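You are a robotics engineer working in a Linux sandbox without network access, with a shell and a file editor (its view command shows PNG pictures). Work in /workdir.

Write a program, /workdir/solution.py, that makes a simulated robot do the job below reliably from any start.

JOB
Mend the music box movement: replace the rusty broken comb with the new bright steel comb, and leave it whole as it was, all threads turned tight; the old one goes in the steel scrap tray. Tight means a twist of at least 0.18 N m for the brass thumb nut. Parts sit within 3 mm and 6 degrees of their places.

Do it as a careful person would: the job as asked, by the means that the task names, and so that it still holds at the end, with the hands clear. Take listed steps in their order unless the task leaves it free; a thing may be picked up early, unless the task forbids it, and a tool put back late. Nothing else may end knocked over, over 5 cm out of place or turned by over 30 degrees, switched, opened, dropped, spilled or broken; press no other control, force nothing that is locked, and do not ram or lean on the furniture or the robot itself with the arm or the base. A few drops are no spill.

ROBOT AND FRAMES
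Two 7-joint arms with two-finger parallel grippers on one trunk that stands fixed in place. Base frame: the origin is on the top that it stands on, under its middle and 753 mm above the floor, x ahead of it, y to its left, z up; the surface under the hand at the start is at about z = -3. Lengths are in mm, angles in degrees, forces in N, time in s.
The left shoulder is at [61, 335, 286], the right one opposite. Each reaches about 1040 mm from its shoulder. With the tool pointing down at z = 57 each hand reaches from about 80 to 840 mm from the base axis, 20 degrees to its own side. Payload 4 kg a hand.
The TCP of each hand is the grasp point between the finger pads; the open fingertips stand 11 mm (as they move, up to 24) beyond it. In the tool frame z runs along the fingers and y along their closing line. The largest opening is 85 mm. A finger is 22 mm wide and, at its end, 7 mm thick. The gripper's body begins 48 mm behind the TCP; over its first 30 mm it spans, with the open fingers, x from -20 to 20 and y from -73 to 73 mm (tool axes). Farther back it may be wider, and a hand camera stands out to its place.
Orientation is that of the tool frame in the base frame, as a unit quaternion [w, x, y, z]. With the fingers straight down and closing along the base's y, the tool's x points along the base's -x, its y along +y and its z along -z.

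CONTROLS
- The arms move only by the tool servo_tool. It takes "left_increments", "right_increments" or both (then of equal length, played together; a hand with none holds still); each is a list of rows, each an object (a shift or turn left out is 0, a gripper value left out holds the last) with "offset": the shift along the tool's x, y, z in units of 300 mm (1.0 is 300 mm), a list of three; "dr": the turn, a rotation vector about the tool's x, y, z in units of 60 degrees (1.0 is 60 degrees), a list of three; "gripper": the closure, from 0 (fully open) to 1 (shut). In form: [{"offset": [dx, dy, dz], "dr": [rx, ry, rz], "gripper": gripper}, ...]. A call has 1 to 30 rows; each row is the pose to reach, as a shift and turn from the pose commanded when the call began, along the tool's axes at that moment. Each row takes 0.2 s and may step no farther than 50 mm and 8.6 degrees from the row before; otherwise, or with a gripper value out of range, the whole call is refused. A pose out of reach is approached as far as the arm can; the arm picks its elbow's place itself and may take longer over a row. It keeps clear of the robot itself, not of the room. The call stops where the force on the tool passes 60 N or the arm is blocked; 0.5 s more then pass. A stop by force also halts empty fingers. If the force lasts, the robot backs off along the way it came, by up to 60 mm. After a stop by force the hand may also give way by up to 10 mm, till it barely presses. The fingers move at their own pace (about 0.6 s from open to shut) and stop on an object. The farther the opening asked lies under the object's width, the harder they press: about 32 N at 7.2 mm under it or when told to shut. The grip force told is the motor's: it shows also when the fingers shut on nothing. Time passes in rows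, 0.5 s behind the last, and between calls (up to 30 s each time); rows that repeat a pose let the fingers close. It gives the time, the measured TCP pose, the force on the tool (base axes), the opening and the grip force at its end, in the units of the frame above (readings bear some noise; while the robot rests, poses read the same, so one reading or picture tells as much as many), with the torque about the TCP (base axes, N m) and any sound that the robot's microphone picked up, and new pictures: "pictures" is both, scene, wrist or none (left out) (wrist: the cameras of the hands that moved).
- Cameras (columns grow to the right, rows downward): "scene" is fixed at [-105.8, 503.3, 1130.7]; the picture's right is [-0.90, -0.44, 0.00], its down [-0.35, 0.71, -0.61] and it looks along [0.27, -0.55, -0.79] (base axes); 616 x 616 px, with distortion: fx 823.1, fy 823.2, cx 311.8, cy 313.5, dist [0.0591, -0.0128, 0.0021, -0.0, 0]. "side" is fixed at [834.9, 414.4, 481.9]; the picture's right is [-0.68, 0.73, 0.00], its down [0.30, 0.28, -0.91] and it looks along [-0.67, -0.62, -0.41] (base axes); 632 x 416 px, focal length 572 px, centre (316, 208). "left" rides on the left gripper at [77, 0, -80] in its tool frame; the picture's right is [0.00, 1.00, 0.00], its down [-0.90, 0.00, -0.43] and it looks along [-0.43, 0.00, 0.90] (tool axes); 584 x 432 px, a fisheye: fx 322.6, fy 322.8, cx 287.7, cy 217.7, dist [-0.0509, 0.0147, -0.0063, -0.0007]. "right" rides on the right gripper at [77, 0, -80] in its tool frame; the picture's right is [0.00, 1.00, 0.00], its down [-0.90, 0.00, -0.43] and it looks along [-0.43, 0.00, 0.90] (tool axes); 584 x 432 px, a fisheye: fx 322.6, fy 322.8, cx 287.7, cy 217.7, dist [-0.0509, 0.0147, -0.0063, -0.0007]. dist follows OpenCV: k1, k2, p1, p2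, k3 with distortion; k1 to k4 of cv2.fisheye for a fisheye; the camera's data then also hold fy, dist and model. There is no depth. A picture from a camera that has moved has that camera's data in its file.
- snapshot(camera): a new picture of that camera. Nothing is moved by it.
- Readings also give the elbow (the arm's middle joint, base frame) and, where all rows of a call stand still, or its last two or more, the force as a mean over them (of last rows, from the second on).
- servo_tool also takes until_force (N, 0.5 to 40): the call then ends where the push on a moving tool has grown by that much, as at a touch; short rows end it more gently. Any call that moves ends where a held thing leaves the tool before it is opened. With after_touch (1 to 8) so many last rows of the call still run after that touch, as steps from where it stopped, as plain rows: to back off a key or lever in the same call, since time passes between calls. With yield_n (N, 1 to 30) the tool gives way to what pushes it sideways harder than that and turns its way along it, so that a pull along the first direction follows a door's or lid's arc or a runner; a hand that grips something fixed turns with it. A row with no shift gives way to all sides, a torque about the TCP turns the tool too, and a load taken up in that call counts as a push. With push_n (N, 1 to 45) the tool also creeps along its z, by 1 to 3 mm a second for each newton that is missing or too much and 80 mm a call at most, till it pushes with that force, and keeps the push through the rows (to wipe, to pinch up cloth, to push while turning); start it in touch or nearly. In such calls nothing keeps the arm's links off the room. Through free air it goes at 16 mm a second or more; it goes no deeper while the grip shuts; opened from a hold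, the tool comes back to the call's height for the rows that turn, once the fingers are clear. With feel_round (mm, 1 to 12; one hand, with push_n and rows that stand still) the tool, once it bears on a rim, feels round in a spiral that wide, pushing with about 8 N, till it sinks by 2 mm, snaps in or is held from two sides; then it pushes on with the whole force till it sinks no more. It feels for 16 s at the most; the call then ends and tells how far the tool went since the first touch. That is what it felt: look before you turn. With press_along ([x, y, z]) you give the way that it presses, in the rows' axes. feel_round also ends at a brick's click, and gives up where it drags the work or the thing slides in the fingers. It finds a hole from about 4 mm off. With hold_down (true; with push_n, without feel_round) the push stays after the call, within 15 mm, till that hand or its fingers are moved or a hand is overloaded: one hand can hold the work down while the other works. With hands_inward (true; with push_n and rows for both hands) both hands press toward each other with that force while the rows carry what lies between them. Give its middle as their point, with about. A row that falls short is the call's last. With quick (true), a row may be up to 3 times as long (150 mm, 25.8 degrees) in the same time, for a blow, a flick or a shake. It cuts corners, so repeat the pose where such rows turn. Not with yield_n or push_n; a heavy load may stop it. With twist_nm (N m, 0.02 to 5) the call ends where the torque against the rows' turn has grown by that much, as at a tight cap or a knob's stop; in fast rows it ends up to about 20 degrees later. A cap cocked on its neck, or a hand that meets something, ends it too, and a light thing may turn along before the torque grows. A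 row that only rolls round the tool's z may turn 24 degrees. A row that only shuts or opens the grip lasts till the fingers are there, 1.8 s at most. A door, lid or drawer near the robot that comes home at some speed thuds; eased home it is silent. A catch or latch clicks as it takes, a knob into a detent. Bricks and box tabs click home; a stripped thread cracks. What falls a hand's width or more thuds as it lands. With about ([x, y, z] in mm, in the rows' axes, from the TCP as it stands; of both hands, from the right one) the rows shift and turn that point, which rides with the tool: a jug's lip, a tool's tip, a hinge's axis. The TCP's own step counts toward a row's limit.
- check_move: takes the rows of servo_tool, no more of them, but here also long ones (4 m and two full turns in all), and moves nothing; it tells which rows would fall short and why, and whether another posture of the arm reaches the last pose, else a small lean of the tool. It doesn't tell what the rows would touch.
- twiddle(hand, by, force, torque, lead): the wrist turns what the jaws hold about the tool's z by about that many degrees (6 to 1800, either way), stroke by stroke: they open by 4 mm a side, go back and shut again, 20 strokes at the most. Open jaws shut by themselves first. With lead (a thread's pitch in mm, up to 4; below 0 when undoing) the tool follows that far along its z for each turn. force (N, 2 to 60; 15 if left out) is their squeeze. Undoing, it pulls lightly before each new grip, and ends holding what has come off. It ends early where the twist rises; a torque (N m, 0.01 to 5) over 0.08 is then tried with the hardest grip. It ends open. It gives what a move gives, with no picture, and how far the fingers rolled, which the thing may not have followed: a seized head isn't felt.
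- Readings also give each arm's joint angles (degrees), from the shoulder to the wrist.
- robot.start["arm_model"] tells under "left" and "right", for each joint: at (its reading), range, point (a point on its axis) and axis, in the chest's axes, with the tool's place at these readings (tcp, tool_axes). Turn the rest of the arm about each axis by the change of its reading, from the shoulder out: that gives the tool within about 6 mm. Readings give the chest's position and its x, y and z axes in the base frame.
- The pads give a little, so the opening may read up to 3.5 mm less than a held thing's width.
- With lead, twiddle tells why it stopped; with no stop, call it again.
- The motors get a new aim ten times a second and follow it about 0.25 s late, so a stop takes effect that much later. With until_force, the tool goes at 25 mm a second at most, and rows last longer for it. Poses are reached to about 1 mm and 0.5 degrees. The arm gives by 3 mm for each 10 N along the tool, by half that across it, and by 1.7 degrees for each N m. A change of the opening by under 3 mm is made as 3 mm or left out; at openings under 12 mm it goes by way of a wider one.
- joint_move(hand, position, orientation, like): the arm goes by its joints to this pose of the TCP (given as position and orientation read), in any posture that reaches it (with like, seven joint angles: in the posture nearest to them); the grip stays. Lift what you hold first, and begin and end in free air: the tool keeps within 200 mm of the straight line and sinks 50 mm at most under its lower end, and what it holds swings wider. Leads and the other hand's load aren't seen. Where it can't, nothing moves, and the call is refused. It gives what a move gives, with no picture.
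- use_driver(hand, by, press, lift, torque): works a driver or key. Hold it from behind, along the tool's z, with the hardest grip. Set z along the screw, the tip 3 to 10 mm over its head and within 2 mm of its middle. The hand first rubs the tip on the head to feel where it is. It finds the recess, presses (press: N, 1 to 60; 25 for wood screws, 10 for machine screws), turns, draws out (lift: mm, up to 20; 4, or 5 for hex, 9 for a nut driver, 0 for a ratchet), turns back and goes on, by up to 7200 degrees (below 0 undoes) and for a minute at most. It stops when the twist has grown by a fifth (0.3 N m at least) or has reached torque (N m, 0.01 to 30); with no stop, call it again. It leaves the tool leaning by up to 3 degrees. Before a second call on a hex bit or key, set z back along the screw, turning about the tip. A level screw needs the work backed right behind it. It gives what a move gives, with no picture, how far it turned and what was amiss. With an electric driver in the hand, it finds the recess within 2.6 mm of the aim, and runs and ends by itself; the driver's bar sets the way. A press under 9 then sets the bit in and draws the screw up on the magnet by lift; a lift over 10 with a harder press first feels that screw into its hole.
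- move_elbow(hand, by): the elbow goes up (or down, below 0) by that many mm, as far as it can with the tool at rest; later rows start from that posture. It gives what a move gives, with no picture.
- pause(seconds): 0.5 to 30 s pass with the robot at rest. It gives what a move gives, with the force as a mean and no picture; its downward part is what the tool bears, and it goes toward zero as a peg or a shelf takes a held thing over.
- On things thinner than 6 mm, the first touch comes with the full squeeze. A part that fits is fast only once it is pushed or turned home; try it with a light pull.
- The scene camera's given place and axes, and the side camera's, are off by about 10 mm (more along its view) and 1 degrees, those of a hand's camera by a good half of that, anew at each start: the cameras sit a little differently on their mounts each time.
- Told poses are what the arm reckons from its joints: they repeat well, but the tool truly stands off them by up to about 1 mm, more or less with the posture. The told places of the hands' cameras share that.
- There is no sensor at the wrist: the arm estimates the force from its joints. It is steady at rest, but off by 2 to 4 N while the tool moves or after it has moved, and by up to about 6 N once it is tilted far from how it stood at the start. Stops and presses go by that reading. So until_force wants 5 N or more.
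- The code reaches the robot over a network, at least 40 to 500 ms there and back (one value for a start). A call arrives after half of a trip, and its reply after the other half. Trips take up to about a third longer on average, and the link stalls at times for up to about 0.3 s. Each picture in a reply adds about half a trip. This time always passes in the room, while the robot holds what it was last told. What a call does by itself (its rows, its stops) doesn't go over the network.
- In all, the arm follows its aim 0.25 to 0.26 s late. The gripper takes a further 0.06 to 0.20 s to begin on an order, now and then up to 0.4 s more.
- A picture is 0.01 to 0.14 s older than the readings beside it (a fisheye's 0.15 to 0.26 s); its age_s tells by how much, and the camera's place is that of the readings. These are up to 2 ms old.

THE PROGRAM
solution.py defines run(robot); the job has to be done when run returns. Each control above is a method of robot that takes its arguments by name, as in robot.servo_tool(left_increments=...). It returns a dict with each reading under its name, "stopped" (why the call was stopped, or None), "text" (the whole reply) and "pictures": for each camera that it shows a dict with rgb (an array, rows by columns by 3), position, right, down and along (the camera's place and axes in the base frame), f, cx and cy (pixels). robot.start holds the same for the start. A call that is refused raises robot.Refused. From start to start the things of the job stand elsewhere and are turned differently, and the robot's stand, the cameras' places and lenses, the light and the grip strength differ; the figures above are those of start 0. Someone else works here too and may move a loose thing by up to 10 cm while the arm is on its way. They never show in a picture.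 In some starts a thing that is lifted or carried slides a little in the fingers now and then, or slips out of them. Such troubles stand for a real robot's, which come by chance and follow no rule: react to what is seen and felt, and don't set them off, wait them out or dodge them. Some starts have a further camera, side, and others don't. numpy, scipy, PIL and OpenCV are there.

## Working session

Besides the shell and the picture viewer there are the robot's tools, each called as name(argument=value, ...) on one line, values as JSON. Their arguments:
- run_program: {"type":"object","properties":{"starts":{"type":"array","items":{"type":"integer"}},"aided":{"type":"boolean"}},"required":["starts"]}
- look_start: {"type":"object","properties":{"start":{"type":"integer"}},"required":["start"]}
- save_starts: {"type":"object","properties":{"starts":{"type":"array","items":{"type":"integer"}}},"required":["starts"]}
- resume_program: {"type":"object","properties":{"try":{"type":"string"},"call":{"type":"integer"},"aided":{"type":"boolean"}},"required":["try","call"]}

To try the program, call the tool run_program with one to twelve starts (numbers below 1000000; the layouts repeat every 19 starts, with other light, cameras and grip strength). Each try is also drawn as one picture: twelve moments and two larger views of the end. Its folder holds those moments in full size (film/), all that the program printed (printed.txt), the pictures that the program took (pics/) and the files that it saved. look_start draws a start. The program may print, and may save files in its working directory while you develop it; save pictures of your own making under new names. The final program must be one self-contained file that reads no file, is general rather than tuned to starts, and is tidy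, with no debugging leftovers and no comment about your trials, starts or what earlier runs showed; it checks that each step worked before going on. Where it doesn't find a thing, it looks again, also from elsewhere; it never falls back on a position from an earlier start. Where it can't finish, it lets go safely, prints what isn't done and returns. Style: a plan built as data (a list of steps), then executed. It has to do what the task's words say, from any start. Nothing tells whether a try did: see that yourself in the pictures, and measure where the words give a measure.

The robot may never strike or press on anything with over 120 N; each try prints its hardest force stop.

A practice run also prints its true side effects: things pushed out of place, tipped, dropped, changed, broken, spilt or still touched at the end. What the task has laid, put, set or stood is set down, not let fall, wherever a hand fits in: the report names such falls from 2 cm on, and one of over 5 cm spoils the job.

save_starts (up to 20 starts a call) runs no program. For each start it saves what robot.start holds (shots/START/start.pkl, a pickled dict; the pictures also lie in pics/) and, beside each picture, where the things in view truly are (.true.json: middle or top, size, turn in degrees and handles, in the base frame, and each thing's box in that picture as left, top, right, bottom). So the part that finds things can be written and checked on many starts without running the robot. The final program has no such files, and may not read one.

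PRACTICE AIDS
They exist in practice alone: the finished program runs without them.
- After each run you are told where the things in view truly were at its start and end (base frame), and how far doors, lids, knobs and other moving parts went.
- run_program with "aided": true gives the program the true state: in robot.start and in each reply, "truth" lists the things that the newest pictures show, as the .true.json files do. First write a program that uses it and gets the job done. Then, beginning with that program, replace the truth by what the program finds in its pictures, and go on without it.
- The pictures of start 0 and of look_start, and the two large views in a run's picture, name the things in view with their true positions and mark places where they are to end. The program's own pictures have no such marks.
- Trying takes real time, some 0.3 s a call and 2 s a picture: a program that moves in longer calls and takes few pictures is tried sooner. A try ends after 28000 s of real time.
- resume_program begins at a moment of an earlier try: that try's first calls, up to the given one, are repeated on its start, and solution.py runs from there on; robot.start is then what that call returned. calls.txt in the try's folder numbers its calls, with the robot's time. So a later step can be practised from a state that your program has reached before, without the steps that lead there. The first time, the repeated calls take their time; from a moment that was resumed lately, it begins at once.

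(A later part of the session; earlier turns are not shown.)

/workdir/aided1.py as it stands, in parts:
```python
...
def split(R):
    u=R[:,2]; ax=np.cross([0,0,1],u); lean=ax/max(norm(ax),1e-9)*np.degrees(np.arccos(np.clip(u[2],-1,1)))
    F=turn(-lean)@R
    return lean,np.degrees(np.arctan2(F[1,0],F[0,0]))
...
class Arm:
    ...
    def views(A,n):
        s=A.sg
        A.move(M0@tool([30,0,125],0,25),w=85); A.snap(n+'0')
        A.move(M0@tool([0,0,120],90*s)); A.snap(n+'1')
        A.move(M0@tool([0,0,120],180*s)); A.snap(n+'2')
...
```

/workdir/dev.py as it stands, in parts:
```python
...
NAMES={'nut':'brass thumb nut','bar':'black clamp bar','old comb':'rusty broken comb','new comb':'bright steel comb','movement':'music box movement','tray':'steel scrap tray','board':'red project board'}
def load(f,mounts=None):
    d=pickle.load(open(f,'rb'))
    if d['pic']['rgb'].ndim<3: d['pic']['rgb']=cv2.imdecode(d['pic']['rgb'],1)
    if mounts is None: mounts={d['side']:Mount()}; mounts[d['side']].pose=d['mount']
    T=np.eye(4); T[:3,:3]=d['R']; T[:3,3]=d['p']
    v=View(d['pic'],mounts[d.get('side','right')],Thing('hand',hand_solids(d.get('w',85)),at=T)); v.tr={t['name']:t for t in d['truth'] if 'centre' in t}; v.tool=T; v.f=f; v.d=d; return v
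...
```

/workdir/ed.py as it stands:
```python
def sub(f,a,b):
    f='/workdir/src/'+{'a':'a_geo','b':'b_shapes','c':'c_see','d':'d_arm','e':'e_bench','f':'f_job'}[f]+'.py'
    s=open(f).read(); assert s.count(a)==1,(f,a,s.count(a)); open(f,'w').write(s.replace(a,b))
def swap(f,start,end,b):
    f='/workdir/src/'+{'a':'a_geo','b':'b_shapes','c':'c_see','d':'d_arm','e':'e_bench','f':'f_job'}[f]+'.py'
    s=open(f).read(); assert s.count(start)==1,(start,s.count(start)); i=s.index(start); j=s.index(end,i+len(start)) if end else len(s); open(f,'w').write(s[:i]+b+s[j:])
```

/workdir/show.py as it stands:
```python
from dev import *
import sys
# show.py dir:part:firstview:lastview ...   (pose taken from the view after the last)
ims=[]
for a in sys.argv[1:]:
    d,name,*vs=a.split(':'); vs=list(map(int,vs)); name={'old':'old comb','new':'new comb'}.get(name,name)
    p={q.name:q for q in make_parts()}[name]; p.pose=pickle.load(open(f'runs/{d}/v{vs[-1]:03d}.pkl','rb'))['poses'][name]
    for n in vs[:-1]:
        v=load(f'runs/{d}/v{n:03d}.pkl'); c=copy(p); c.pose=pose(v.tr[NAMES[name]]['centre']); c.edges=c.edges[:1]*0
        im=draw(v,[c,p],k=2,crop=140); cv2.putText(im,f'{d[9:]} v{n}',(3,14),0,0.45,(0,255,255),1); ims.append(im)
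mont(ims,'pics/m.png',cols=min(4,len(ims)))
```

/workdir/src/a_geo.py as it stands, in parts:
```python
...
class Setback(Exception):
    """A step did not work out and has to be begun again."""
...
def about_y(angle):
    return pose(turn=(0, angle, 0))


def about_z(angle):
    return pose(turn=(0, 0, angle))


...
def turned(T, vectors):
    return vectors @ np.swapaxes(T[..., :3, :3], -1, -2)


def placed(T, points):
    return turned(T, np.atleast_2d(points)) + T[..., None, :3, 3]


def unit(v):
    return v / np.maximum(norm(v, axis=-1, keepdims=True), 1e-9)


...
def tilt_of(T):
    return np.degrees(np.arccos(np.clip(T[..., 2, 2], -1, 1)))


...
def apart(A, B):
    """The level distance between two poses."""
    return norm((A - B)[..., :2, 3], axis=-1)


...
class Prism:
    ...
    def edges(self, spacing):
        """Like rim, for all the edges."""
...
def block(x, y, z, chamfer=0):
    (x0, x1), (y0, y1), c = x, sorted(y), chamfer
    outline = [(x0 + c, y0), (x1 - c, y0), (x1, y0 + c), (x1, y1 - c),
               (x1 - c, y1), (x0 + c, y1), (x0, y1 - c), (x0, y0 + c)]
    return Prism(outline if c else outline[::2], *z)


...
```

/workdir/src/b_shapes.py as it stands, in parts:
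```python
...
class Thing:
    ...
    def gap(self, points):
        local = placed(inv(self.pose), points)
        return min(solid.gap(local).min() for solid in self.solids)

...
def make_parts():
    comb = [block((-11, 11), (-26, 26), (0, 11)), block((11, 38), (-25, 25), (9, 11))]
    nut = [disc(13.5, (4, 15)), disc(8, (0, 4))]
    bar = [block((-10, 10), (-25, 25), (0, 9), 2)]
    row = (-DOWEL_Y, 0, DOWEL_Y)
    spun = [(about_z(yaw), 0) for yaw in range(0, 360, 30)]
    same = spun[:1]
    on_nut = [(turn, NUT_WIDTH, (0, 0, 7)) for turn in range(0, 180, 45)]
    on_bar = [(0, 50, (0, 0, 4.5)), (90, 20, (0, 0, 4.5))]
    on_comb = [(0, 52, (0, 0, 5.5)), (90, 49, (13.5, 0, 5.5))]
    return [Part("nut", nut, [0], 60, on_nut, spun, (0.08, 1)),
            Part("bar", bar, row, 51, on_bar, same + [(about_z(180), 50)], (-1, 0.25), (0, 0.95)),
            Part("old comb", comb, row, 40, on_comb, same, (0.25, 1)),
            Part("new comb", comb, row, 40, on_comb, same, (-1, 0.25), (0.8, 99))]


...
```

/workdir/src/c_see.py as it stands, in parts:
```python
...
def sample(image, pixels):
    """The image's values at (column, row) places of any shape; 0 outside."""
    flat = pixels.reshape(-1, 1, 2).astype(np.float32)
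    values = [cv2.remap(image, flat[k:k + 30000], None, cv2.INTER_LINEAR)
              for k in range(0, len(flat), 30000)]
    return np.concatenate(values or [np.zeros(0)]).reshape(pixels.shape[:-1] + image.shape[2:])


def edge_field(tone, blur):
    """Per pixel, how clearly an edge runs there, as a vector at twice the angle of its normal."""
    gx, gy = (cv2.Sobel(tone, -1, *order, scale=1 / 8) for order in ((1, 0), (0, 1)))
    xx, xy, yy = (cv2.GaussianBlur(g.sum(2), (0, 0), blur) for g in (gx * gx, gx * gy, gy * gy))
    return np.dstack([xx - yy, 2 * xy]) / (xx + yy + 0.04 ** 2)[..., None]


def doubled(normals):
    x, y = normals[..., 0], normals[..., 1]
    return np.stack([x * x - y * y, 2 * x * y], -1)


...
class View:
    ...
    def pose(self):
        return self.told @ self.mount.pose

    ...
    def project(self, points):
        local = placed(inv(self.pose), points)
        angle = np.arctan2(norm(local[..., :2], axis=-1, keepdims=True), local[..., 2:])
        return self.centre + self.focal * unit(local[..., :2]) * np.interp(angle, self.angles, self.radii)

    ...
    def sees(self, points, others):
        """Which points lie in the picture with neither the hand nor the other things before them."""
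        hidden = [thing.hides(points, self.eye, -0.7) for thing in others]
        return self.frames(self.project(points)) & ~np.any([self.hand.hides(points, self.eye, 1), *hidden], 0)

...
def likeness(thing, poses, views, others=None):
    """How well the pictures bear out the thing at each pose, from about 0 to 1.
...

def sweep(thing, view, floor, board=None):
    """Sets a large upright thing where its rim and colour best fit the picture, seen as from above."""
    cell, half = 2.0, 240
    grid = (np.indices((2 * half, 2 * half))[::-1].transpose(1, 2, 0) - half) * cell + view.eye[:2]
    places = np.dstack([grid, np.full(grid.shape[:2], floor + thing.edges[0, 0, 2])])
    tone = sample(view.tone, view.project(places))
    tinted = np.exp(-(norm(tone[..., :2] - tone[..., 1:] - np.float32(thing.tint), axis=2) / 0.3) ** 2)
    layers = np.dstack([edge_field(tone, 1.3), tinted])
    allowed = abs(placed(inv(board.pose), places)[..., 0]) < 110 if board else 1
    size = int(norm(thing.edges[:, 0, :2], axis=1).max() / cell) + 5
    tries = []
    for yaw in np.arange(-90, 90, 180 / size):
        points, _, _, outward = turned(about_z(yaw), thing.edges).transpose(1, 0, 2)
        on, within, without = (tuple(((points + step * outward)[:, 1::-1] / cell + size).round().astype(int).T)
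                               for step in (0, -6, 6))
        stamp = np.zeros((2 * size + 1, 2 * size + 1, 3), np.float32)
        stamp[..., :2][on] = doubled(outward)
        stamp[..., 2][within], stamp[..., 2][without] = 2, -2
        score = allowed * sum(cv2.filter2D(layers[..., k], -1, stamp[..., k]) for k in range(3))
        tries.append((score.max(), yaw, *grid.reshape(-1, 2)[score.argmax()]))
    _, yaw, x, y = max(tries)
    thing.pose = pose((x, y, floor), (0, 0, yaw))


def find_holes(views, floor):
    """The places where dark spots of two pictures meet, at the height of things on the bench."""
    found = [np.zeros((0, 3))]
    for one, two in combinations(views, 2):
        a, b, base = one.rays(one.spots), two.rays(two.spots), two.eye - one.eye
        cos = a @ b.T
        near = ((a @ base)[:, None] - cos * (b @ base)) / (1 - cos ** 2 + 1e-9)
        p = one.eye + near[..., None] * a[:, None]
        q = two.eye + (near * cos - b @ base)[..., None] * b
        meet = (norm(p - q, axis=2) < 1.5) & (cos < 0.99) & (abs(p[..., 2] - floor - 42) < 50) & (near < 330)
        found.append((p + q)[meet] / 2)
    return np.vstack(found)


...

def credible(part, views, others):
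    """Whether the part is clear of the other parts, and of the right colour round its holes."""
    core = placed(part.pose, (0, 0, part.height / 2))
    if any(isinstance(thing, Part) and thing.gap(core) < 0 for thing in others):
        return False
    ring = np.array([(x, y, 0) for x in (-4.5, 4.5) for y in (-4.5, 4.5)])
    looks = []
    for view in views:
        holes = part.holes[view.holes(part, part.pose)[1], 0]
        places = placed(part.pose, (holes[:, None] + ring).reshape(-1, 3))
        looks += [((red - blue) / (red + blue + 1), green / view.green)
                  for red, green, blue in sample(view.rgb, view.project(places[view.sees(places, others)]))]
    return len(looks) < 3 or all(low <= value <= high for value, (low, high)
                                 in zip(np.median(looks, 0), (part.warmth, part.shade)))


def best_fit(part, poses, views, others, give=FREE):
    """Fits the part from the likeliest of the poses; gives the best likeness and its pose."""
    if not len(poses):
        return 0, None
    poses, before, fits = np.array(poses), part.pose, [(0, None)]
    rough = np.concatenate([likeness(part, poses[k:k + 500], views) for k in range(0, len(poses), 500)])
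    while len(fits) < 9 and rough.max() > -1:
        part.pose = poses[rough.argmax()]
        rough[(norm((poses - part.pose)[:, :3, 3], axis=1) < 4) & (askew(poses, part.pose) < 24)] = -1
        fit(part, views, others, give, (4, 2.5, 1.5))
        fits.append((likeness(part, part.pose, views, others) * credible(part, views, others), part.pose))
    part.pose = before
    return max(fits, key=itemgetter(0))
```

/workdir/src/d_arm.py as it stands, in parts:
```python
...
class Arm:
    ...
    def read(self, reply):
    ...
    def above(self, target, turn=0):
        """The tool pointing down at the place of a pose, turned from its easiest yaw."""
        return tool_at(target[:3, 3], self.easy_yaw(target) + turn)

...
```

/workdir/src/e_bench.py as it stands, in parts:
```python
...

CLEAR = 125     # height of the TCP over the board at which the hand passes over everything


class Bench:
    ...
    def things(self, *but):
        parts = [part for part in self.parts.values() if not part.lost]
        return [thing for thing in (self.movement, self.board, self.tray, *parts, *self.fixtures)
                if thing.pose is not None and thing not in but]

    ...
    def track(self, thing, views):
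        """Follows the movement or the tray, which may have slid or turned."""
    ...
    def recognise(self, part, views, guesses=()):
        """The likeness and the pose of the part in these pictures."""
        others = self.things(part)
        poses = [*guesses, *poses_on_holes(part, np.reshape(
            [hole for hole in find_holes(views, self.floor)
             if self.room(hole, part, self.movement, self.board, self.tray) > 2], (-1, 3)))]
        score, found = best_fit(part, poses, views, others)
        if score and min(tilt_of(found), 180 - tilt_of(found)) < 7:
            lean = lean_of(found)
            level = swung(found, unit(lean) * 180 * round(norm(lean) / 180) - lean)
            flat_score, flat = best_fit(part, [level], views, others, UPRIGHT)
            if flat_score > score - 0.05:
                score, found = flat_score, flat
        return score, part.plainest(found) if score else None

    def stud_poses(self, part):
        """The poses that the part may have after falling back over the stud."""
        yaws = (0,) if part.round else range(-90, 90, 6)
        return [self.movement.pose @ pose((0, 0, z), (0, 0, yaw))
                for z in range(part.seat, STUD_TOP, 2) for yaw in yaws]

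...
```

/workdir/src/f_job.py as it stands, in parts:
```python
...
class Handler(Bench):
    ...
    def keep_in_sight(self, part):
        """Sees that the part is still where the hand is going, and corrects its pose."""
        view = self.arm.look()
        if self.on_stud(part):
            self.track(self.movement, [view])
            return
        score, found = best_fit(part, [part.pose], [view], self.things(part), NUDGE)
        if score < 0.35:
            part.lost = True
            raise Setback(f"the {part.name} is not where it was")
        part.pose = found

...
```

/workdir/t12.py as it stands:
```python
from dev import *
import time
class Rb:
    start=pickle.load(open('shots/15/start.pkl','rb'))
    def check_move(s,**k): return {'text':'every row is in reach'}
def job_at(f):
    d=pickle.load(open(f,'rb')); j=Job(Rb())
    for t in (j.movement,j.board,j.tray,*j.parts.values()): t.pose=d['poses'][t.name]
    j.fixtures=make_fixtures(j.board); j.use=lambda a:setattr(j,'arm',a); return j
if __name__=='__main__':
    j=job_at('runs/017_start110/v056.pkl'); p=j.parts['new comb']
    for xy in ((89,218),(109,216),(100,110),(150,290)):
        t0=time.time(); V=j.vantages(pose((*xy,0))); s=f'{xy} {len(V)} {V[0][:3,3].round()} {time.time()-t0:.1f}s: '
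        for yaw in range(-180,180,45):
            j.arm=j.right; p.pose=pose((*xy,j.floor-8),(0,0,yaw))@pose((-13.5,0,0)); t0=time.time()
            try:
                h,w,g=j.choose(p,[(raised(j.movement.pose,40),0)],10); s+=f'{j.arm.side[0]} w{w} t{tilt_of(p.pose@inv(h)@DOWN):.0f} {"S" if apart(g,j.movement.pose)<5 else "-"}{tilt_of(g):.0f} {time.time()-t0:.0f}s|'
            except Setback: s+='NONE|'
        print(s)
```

View /workdir/pics/m.png

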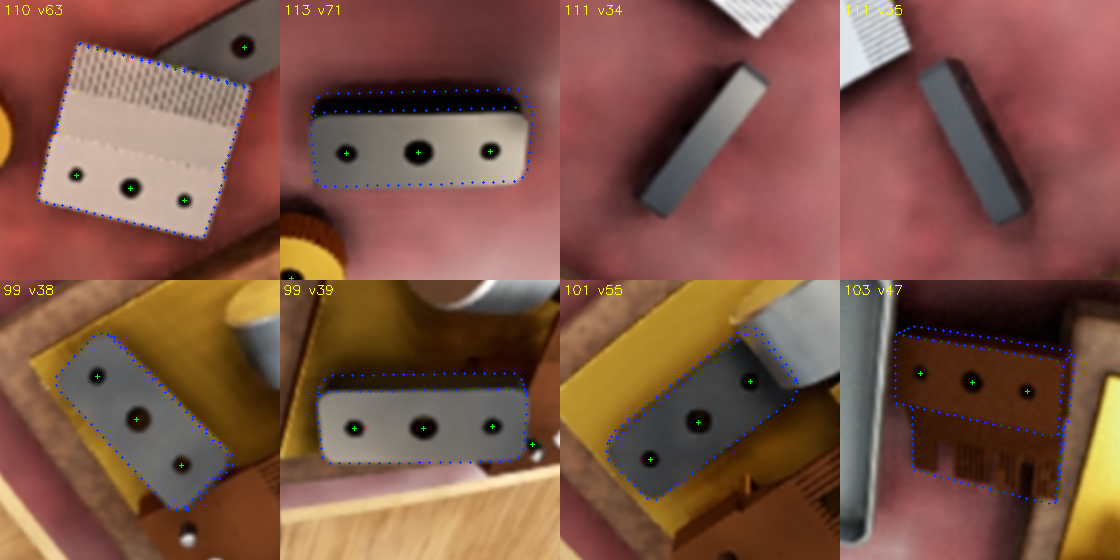

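```bash
cd /workdir && python - <<'E'
from ed import *
sub('b',"(90, 49, (13.5, 0, 5.5))","(90, 49, (13.5, 0, 10))")
swap('c',"    looks = []\n","def best_fit",'''    warmths, shades = [], []
    for view in views:
        holes = part.holes[view.holes(part, part.pose)[1], 0]
        places = placed(part.pose, (holes[:, None] + ring).reshape(-1, 3))
        for red, green, blue in sample(view.rgb, view.project(places[view.sees(places, others)])):
            warmths.append((red - blue) / (red + blue + 1))
            shades.append(part.shade[0] <= green / view.green <= part.shade[1])
    return len(shades) < 3 or (part.warmth[0] <= np.median(warmths) <= part.warmth[1] and np.mean(shades) > 0.3)


''')
sub('c','''        fits.append((likeness(part, part.pose, views, others) * credible(part, views, others), part.pose))
''','''        doubtful = len(views) > 1 and not credible(part, views, others)
        fits.append((0 if doubtful else likeness(part, part.pose, views, others), part.pose))
''')
swap('c',"def sweep(","def find_holes",'''def rim_scores(rim, views, grid, height, tint=None):
    """Per yaw, how well a level rim at a height fits the pictures at each place of a square grid."""
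    cell, layers = grid[0, 1, 0] - grid[0, 0, 0], 0
    for view in views:
        tone = sample(view.tone, view.project(np.dstack([grid, np.full(grid.shape[:2], height)])))
        hue = tone[..., :2] - tone[..., 1:]
        tinted = [np.exp(-(norm(hue - np.float32(tint), axis=2) / 0.3) ** 2)] if tint else []
        layers = layers + np.dstack([edge_field(tone, 1.3), *tinted])
    size = int(norm(rim[:, 0, :2], axis=1).max() / cell) + 7
    for yaw in np.arange(-90, 90, 180 / size):
        points, _, _, outward = turned(about_z(yaw), rim).transpose(1, 0, 2)
        on, within, without = (tuple(((points + step * outward)[:, 1::-1] / cell + size).round().astype(int).T)
                               for step in (0, -6, 6))
        stamp = np.zeros((2 * size + 1, 2 * size + 1, 3), np.float32)
        stamp[..., :2][on] = doubled(outward)
        stamp[..., 2][within], stamp[..., 2][without] = 2, -2
        yield yaw, sum(cv2.filter2D(layers[..., k], -1, stamp[..., k]) for k in range(layers.shape[2]))


def grid_round(middle, cell, half):
    return (np.indices((2 * half, 2 * half))[::-1].transpose(1, 2, 0) - half) * cell + middle[:2]


def sweep(thing, view, floor, board=None):
    """Sets a large upright thing where its rim and colour best fit the picture."""
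    grid = grid_round(view.eye, 2.0, 240)
    allowed = abs((grid - board.pose[:2, 3]) @ board.pose[:2, 0]) < 110 if board else 1
    scores = rim_scores(thing.edges, [view], grid, floor + thing.edges[0, 0, 2], thing.tint)
    _, yaw, x, y = max(((allowed * score).max(), yaw, *grid.reshape(-1, 2)[(allowed * score).argmax()])
                       for yaw, score in scores)
    thing.pose = pose((x, y, floor), (0, 0, yaw))


def poses_on_edge(part, views, floors):
    """Likely poses of the part when it stands on a narrow side, where no hole shows from above."""
    low, high = part.edges[:, 0].min(0), part.edges[:, 0].max(0)
    back, length = (0, high[1]) if part.round else (low[0], high[1] - 1)
    rim = block((0, part.height), (-length, length), (0, 0)).rim(True, 1)
    grid, poses = grid_round(views[0].hand.pose[:3, 3], 1.0, 100), []
    for height in np.add(floors, high[0] - back):
        tries = [(score.max(), yaw, *grid.reshape(-1, 2)[score.argmax()])
                 for yaw, score in rim_scores(rim, views, grid, height)]
        poses += [pose((x, y, height), (0, 0, yaw)) @ about_y(90) @ pose((-back, 0, 0))
                  for _, yaw, x, y in sorted(tries)[-8:]]
    return poses + [T @ pose((0, 0, part.height), (180, 0, 0)) for T in poses]


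''')
sub('e','''        score, found = best_fit(part, poses, views, others)
''','''        score, found = best_fit(part, poses, views, others)
        if score < 0.55 and len(views) > 2:
            poses = poses_on_edge(part, views, self.floor + np.array(LEDGES))
            edge_score, on_edge = best_fit(part, poses, views, others)
            if edge_score > 0.55:
                score, found = edge_score, on_edge
''')
sub('e',"CLEAR = 125     # height of the TCP over the board at which the hand passes over everything\n","""CLEAR = 125                     # height of the TCP over the board at which the hand passes over everything
LEDGES = (-8, 0, 4, 20, 23)     # heights of the table, the board, the tray, the movement's base and plate
""")
sub('f','''            part.lost = True
            raise Setback(f"the fingers missed''','''            part.lost = True
            arm.balked.append(target)
            raise Setback(f"the fingers missed''')
E
cat > t13.py <<'E'
from t12 import *
import sys
for a in sys.argv[1:]:
    d,name,i,k=a.split(':'); name={'old':'old comb','new':'new comb'}.get(name,name)
    V=[load(f'runs/{d}/v{n:03d}.pkl') for n in range(int(i),int(k)+1)]; j=job_at(V[-1].f); p=j.parts[name]
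    for q in V[-1].d['lost']: j.parts[q].lost=True
    for n in range(3,len(V)+1):
        t0=time.time(); P=poses_on_edge(p,V[:n],j.floor+np.array(LEDGES)); sc,T=best_fit(p,P,V[:n],j.things(p))
        print(a,n,'%.2f'%sc,T is not None and ((placed(T,(0,0,p.height/2))[0]-V[0].tr[NAMES[name]]['centre']).round(1),tilt_of(T).round()),'%.1fs'%(time.time()-t0))
E
python t13.py 019_start111:bar:34:39 019_start111:bar:40:43  017_start113:new:63:66 017_start113:nut:63:66 017_start113:bar:63:66 017_start113:nut:69:72 017_start113:bar:69:72
```

```text
019_start111:bar:34:39 3 0.75 (array([-0.7,  0.7, -0.6]), np.float64(91.0)) 1.0s
019_start111:bar:34:39 4 0.73 (array([-0.6,  0.8, -0.4]), np.float64(91.0)) 1.1s
019_start111:bar:34:39 5 0.72 (array([-0.6,  0.8, -0.4]), np.float64(90.0)) 1.2s
019_start111:bar:34:39 6 0.78 (array([-22.3, -56.6,  -0.6]), np.float64(92.0)) 1.3s
019_start111:bar:40:43 3 0.62 (array([-1.2,  0.9, -1.2]), np.float64(89.0)) 1.0s
019_start111:bar:40:43 4 0.64 (array([-1.3,  0.9, -1. ]), np.float64(89.0)) 1.1s
017_start113:new:63:66 3 0.47 (array([  14.1, -250.7,   62. ]), np.float64(88.0)) 1.0s
017_start113:new:63:66 4 0.41 (array([  14.4, -249.9,   61.8]), np.float64(88.0)) 1.1s
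017_start113:nut:63:66 3 0.21 (array([-115.2, -363.9,   27.2]), np.float64(96.0)) 0.8s
017_start113:nut:63:66 4 0.23 (array([-166.2, -286.3,   -4.2]), np.float64(89.0)) 0.9s
017_start113:bar:63:66 3 0.46 (array([ -99.9, -366. ,   -3.5]), np.float64(81.0)) 0.9s
017_start113:bar:63:66 4 0.89 (array([ -22.6, -316.1,    5.6]), np.float64(101.0)) 1.0s
017_start113:nut:69:72 3 0.47 (array([  28.2, -367.2,   29.1]), np.float64(89.0)) 0.8s
017_start113:nut:69:72 4 0.37 (array([ -73.8, -334.5,   -2.4]), np.float64(81.0)) 0.9s
017_start113:bar:69:72 3 0.52 (array([  59. , -416.4,    5.2]), np.float64(90.0)) 0.9s
017_start113:bar:69:72 4 0.75 (array([ -38. , -312.6,    9.8]), np.float64(68.0)) 1.0s
```

```bash
cd /workdir && python - <<'E'
from ed import *
swap('c',"def credible","def best_fit",'''def credible(part, views, others):
    """Whether the part is clear of the other things, mostly in sight, and of the right colour."""
    core = placed(part.pose, [(0, y, part.height / 2) for y in (-8, 8)])
    if any(thing.gap(core) < (0 if isinstance(thing, Part) else -2) for thing in others):
        return False
    edges = np.vstack([part.edges, part.edges[:, [0, 1, 3, 2]]])
    places, normals = placed(part.pose, edges[:, 0] - 2 * edges[:, 3]), turned(part.pose, edges[:, 2])
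    colours, due = [], 0
    for view in views:
        facing = places[(unit(view.eye - places) * normals).sum(1) > 0.5]
        colours.append(sample(view.rgb, view.project(facing))[view.sees(facing, others)] / view.green)
        due += len(facing)
    red, green, blue = np.vstack(colours).T
    return (len(red) > 0.3 * due and np.mean((part.shade[0] < green) & (green < part.shade[1])) > 0.3
            and part.warmth[0] <= np.median((red - blue) / (red + blue + 0.01)) <= part.warmth[1])


''')
sub('e',"if edge_score > 0.55:","if edge_score > 0.55 and likeness(part, on_edge, views) > 0.45:")
E
cat > t14.py <<'E'
# re-run recorded recognitions with the present code; report changes
from t12 import *
import sys,re
from multiprocessing import Pool
C={'nut':(0,0,7.5),'bar':(0,0,4.5)}
def one(d):
    out=[];n0=0;seen=0
    for name,a,b,sc in re.findall(r'recognise (nut|bar|old comb|new comb) v(\d+)-(\d+) (\S+)',open(d+'/log.txt').read()):
        if int(a)==1: continue
        if float(sc)<0.45:
            n0+=1
            if n0>16: continue
        V=[load(f'{d}/v{n:03d}.pkl') for n in range(int(a),int(b)+1)]; j=job_at(V[-1].f); p=j.parts[name]
        for q in V[-1].d['lost']: j.parts[q].lost=True
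        g=[] if p.lost else [p.pose]
        if apart(V[0].tool,j.movement.pose)<40: j.track(j.movement,V); g+=j.stud_poses(p)
        s,T=j.recognise(p,V,g); seen+=1
        e=99 if T is None else norm(placed(T,C.get(name,(13.5,0,5.5)))[0]-V[-1].tr[NAMES[name]]['centre'])
        if abs(s-float(sc))>0.08 and max(s,float(sc))>0.45 or s>0.45 and e>4: out.append(f'{d[5:]} {name} v{a}-{b} {sc}->{s:.2f} e{e:.0f} t{0 if T is None else tilt_of(T):.0f}')
    return seen,out
with Pool(2) as P: R=P.map(one,sorted(sum([glob.glob(f'runs/{a}*') for a in sys.argv[1:]],[])),1)
print(sum(r[0] for r in R)); print('\n'.join(sum([r[1] for r in R],[])[:40]))
E
OMP_NUM_THREADS=1 timeout 570 python t14.py 019_ 017_
```

```text
262
017_start110 new comb v164-167 0.59->0.00 e99 t0
017_start110 new comb v168-169 0.64->0.00 e99 t0
017_start113 new comb v57-59 0.81->0.81 e5 t0
017_start113 new comb v60-62 0.78->0.78 e4 t0
017_start113 new comb v69-70 0.00->0.48 e381 t131
017_start113 new comb v69-71 0.00->0.57 e483 t90
017_start113 new comb v82-84 0.79->0.79 e5 t0
017_start113 new comb v108-110 0.78->0.78 e4 t0
017_start113 new comb v134-136 0.76->0.76 e5 t0
017_start113 new comb v137-139 0.81->0.81 e4 t0
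017_start113 new comb v159-161 0.76->0.76 e5 t0
017_start113 new comb v184-186 0.75->0.75 e5 t0
017_start113 new comb v187-190 0.78->0.78 e4 t0
019_start103 old comb v71-72 0.78->0.78 e26 t178
019_start111 bar v34-36 0.00->0.75 e1 t89
019_start111 bar v34-37 0.00->0.73 e1 t89
019_start111 bar v34-38 0.00->0.72 e1 t90
019_start111 bar v34-39 0.00->0.72 e1 t90
019_start111 bar v40-42 0.00->0.62 e2 t89
019_start111 bar v40-43 0.00->0.64 e2 t89
019_start111 bar v40-44 0.00->0.68 e2 t89
019_start111 bar v40-45 0.00->0.69 e1 t89
019_start111 bar v46-48 0.00->0.73 e1 t90
019_start111 bar v46-49 0.00->0.73 e1 t90
019_start111 bar v46-50 0.00->0.74 e1 t90
019_start111 bar v46-51 0.00->0.73 e1 t90
019_start113 old comb v56-57 0.69->0.69 e6 t18
```

```bash
cd /workdir && grep -E 'recognise old|missed' runs/019_start103/log.txt | cut -c1-125 | sed -n '3,12p'; python show.py 019_start103:old:71:72:73 019_start113:old:56:57:58
```

```text
 342.6 recognise old comb v45-46 0.62 old comb at[272.6 -99.3  23. ] y-14 t156 ERR[ 0.6 -0.3 -0. ] y151 (t156) (0s)
 345.2 recognise old comb v45-47 0.62 old comb at[272.5 -99.1  22.3] y-14 t155 ERR[ 0.5 -0.1 -0.7] y151 (t156) (0s)
 360.2 SETBACK in take the fingers missed the old comb
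 368.6 recognise old comb v51-52 0.65 old comb at[285.8 -97.8  22.9] y-9 t156 ERR[ 0.8  0.2 -0.1] y157 (t156) (0s)
 383.7 SETBACK in take the fingers missed the old comb
 391.9 recognise old comb v56-57 0.64 old comb at[298.4 -97.   23. ] y-10 t156 ERR[ 0.4  0.  -0. ] y156 (t156) (0s)
 407.0 SETBACK in take the fingers missed the old comb
 415.6 recognise old comb v61-62 0.67 old comb at[312.2 -95.5  21.8] y-11 t156 ERR[ 0.2  0.5 -1.2] y156 (t157) (0s)
 430.4 SETBACK in take the fingers missed the old comb
 442.5 recognise old comb v66-67 0.68 old comb at[326.1 -95.4  21.2] y-11 t157 ERR[ 0.1  0.6 -1.8] y156 (t157) (0s)
```

View /workdir/pics/m.png

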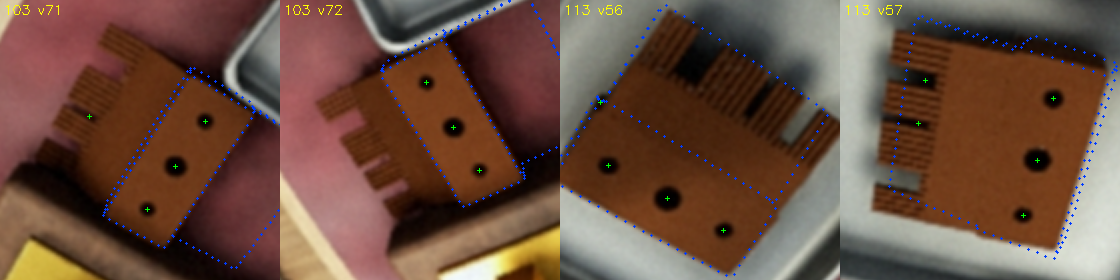

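```bash
cd /workdir && ls && wc -l src/*.py && cat build.py && ls runs | tail -30
```

```text
aided1.py
base.py
build.py
dbg.py
dbg2.py
dev.py
ed.py
ev.py
geo.py
lg.sh
mont.py
pics
runs
shots
show.py
solution.py
src
start0
t1.py
t10.py
t11.py
t12.py
t13.py
t14.py
t2.py
t3.py
t4.py
t5.py
t6.py
t7.py
t8.py
t9.py
tab.py
tr.py
v
x1.py
  167 src/a_geo.py
  149 src/b_shapes.py
  300 src/c_see.py
  138 src/d_arm.py
  223 src/e_bench.py
  473 src/f_job.py
 1450 total
import glob,sys
s=''.join(open(f).read() for f in sorted(glob.glob('/workdir/src/*.py')))
for f in sys.argv[1:]: s+=open(f).read()
open('/workdir/solution.py','w').write(s); compile(s,'solution.py','exec'); print(len(s.split('\n')),'lines')
012_start3
012_start4
012_start6
013_start0
013_start1
013_start17
013_start3
013_start7
013_start8
014_start1
015_start1
016_start13
016_start3
016_start5
016_start7
017_start104
017_start105
017_start106
017_start107
017_start109
017_start110
017_start113
017_start97
018_start110
019_start101
019_start103
019_start110
019_start111
019_start113
019_start99
```

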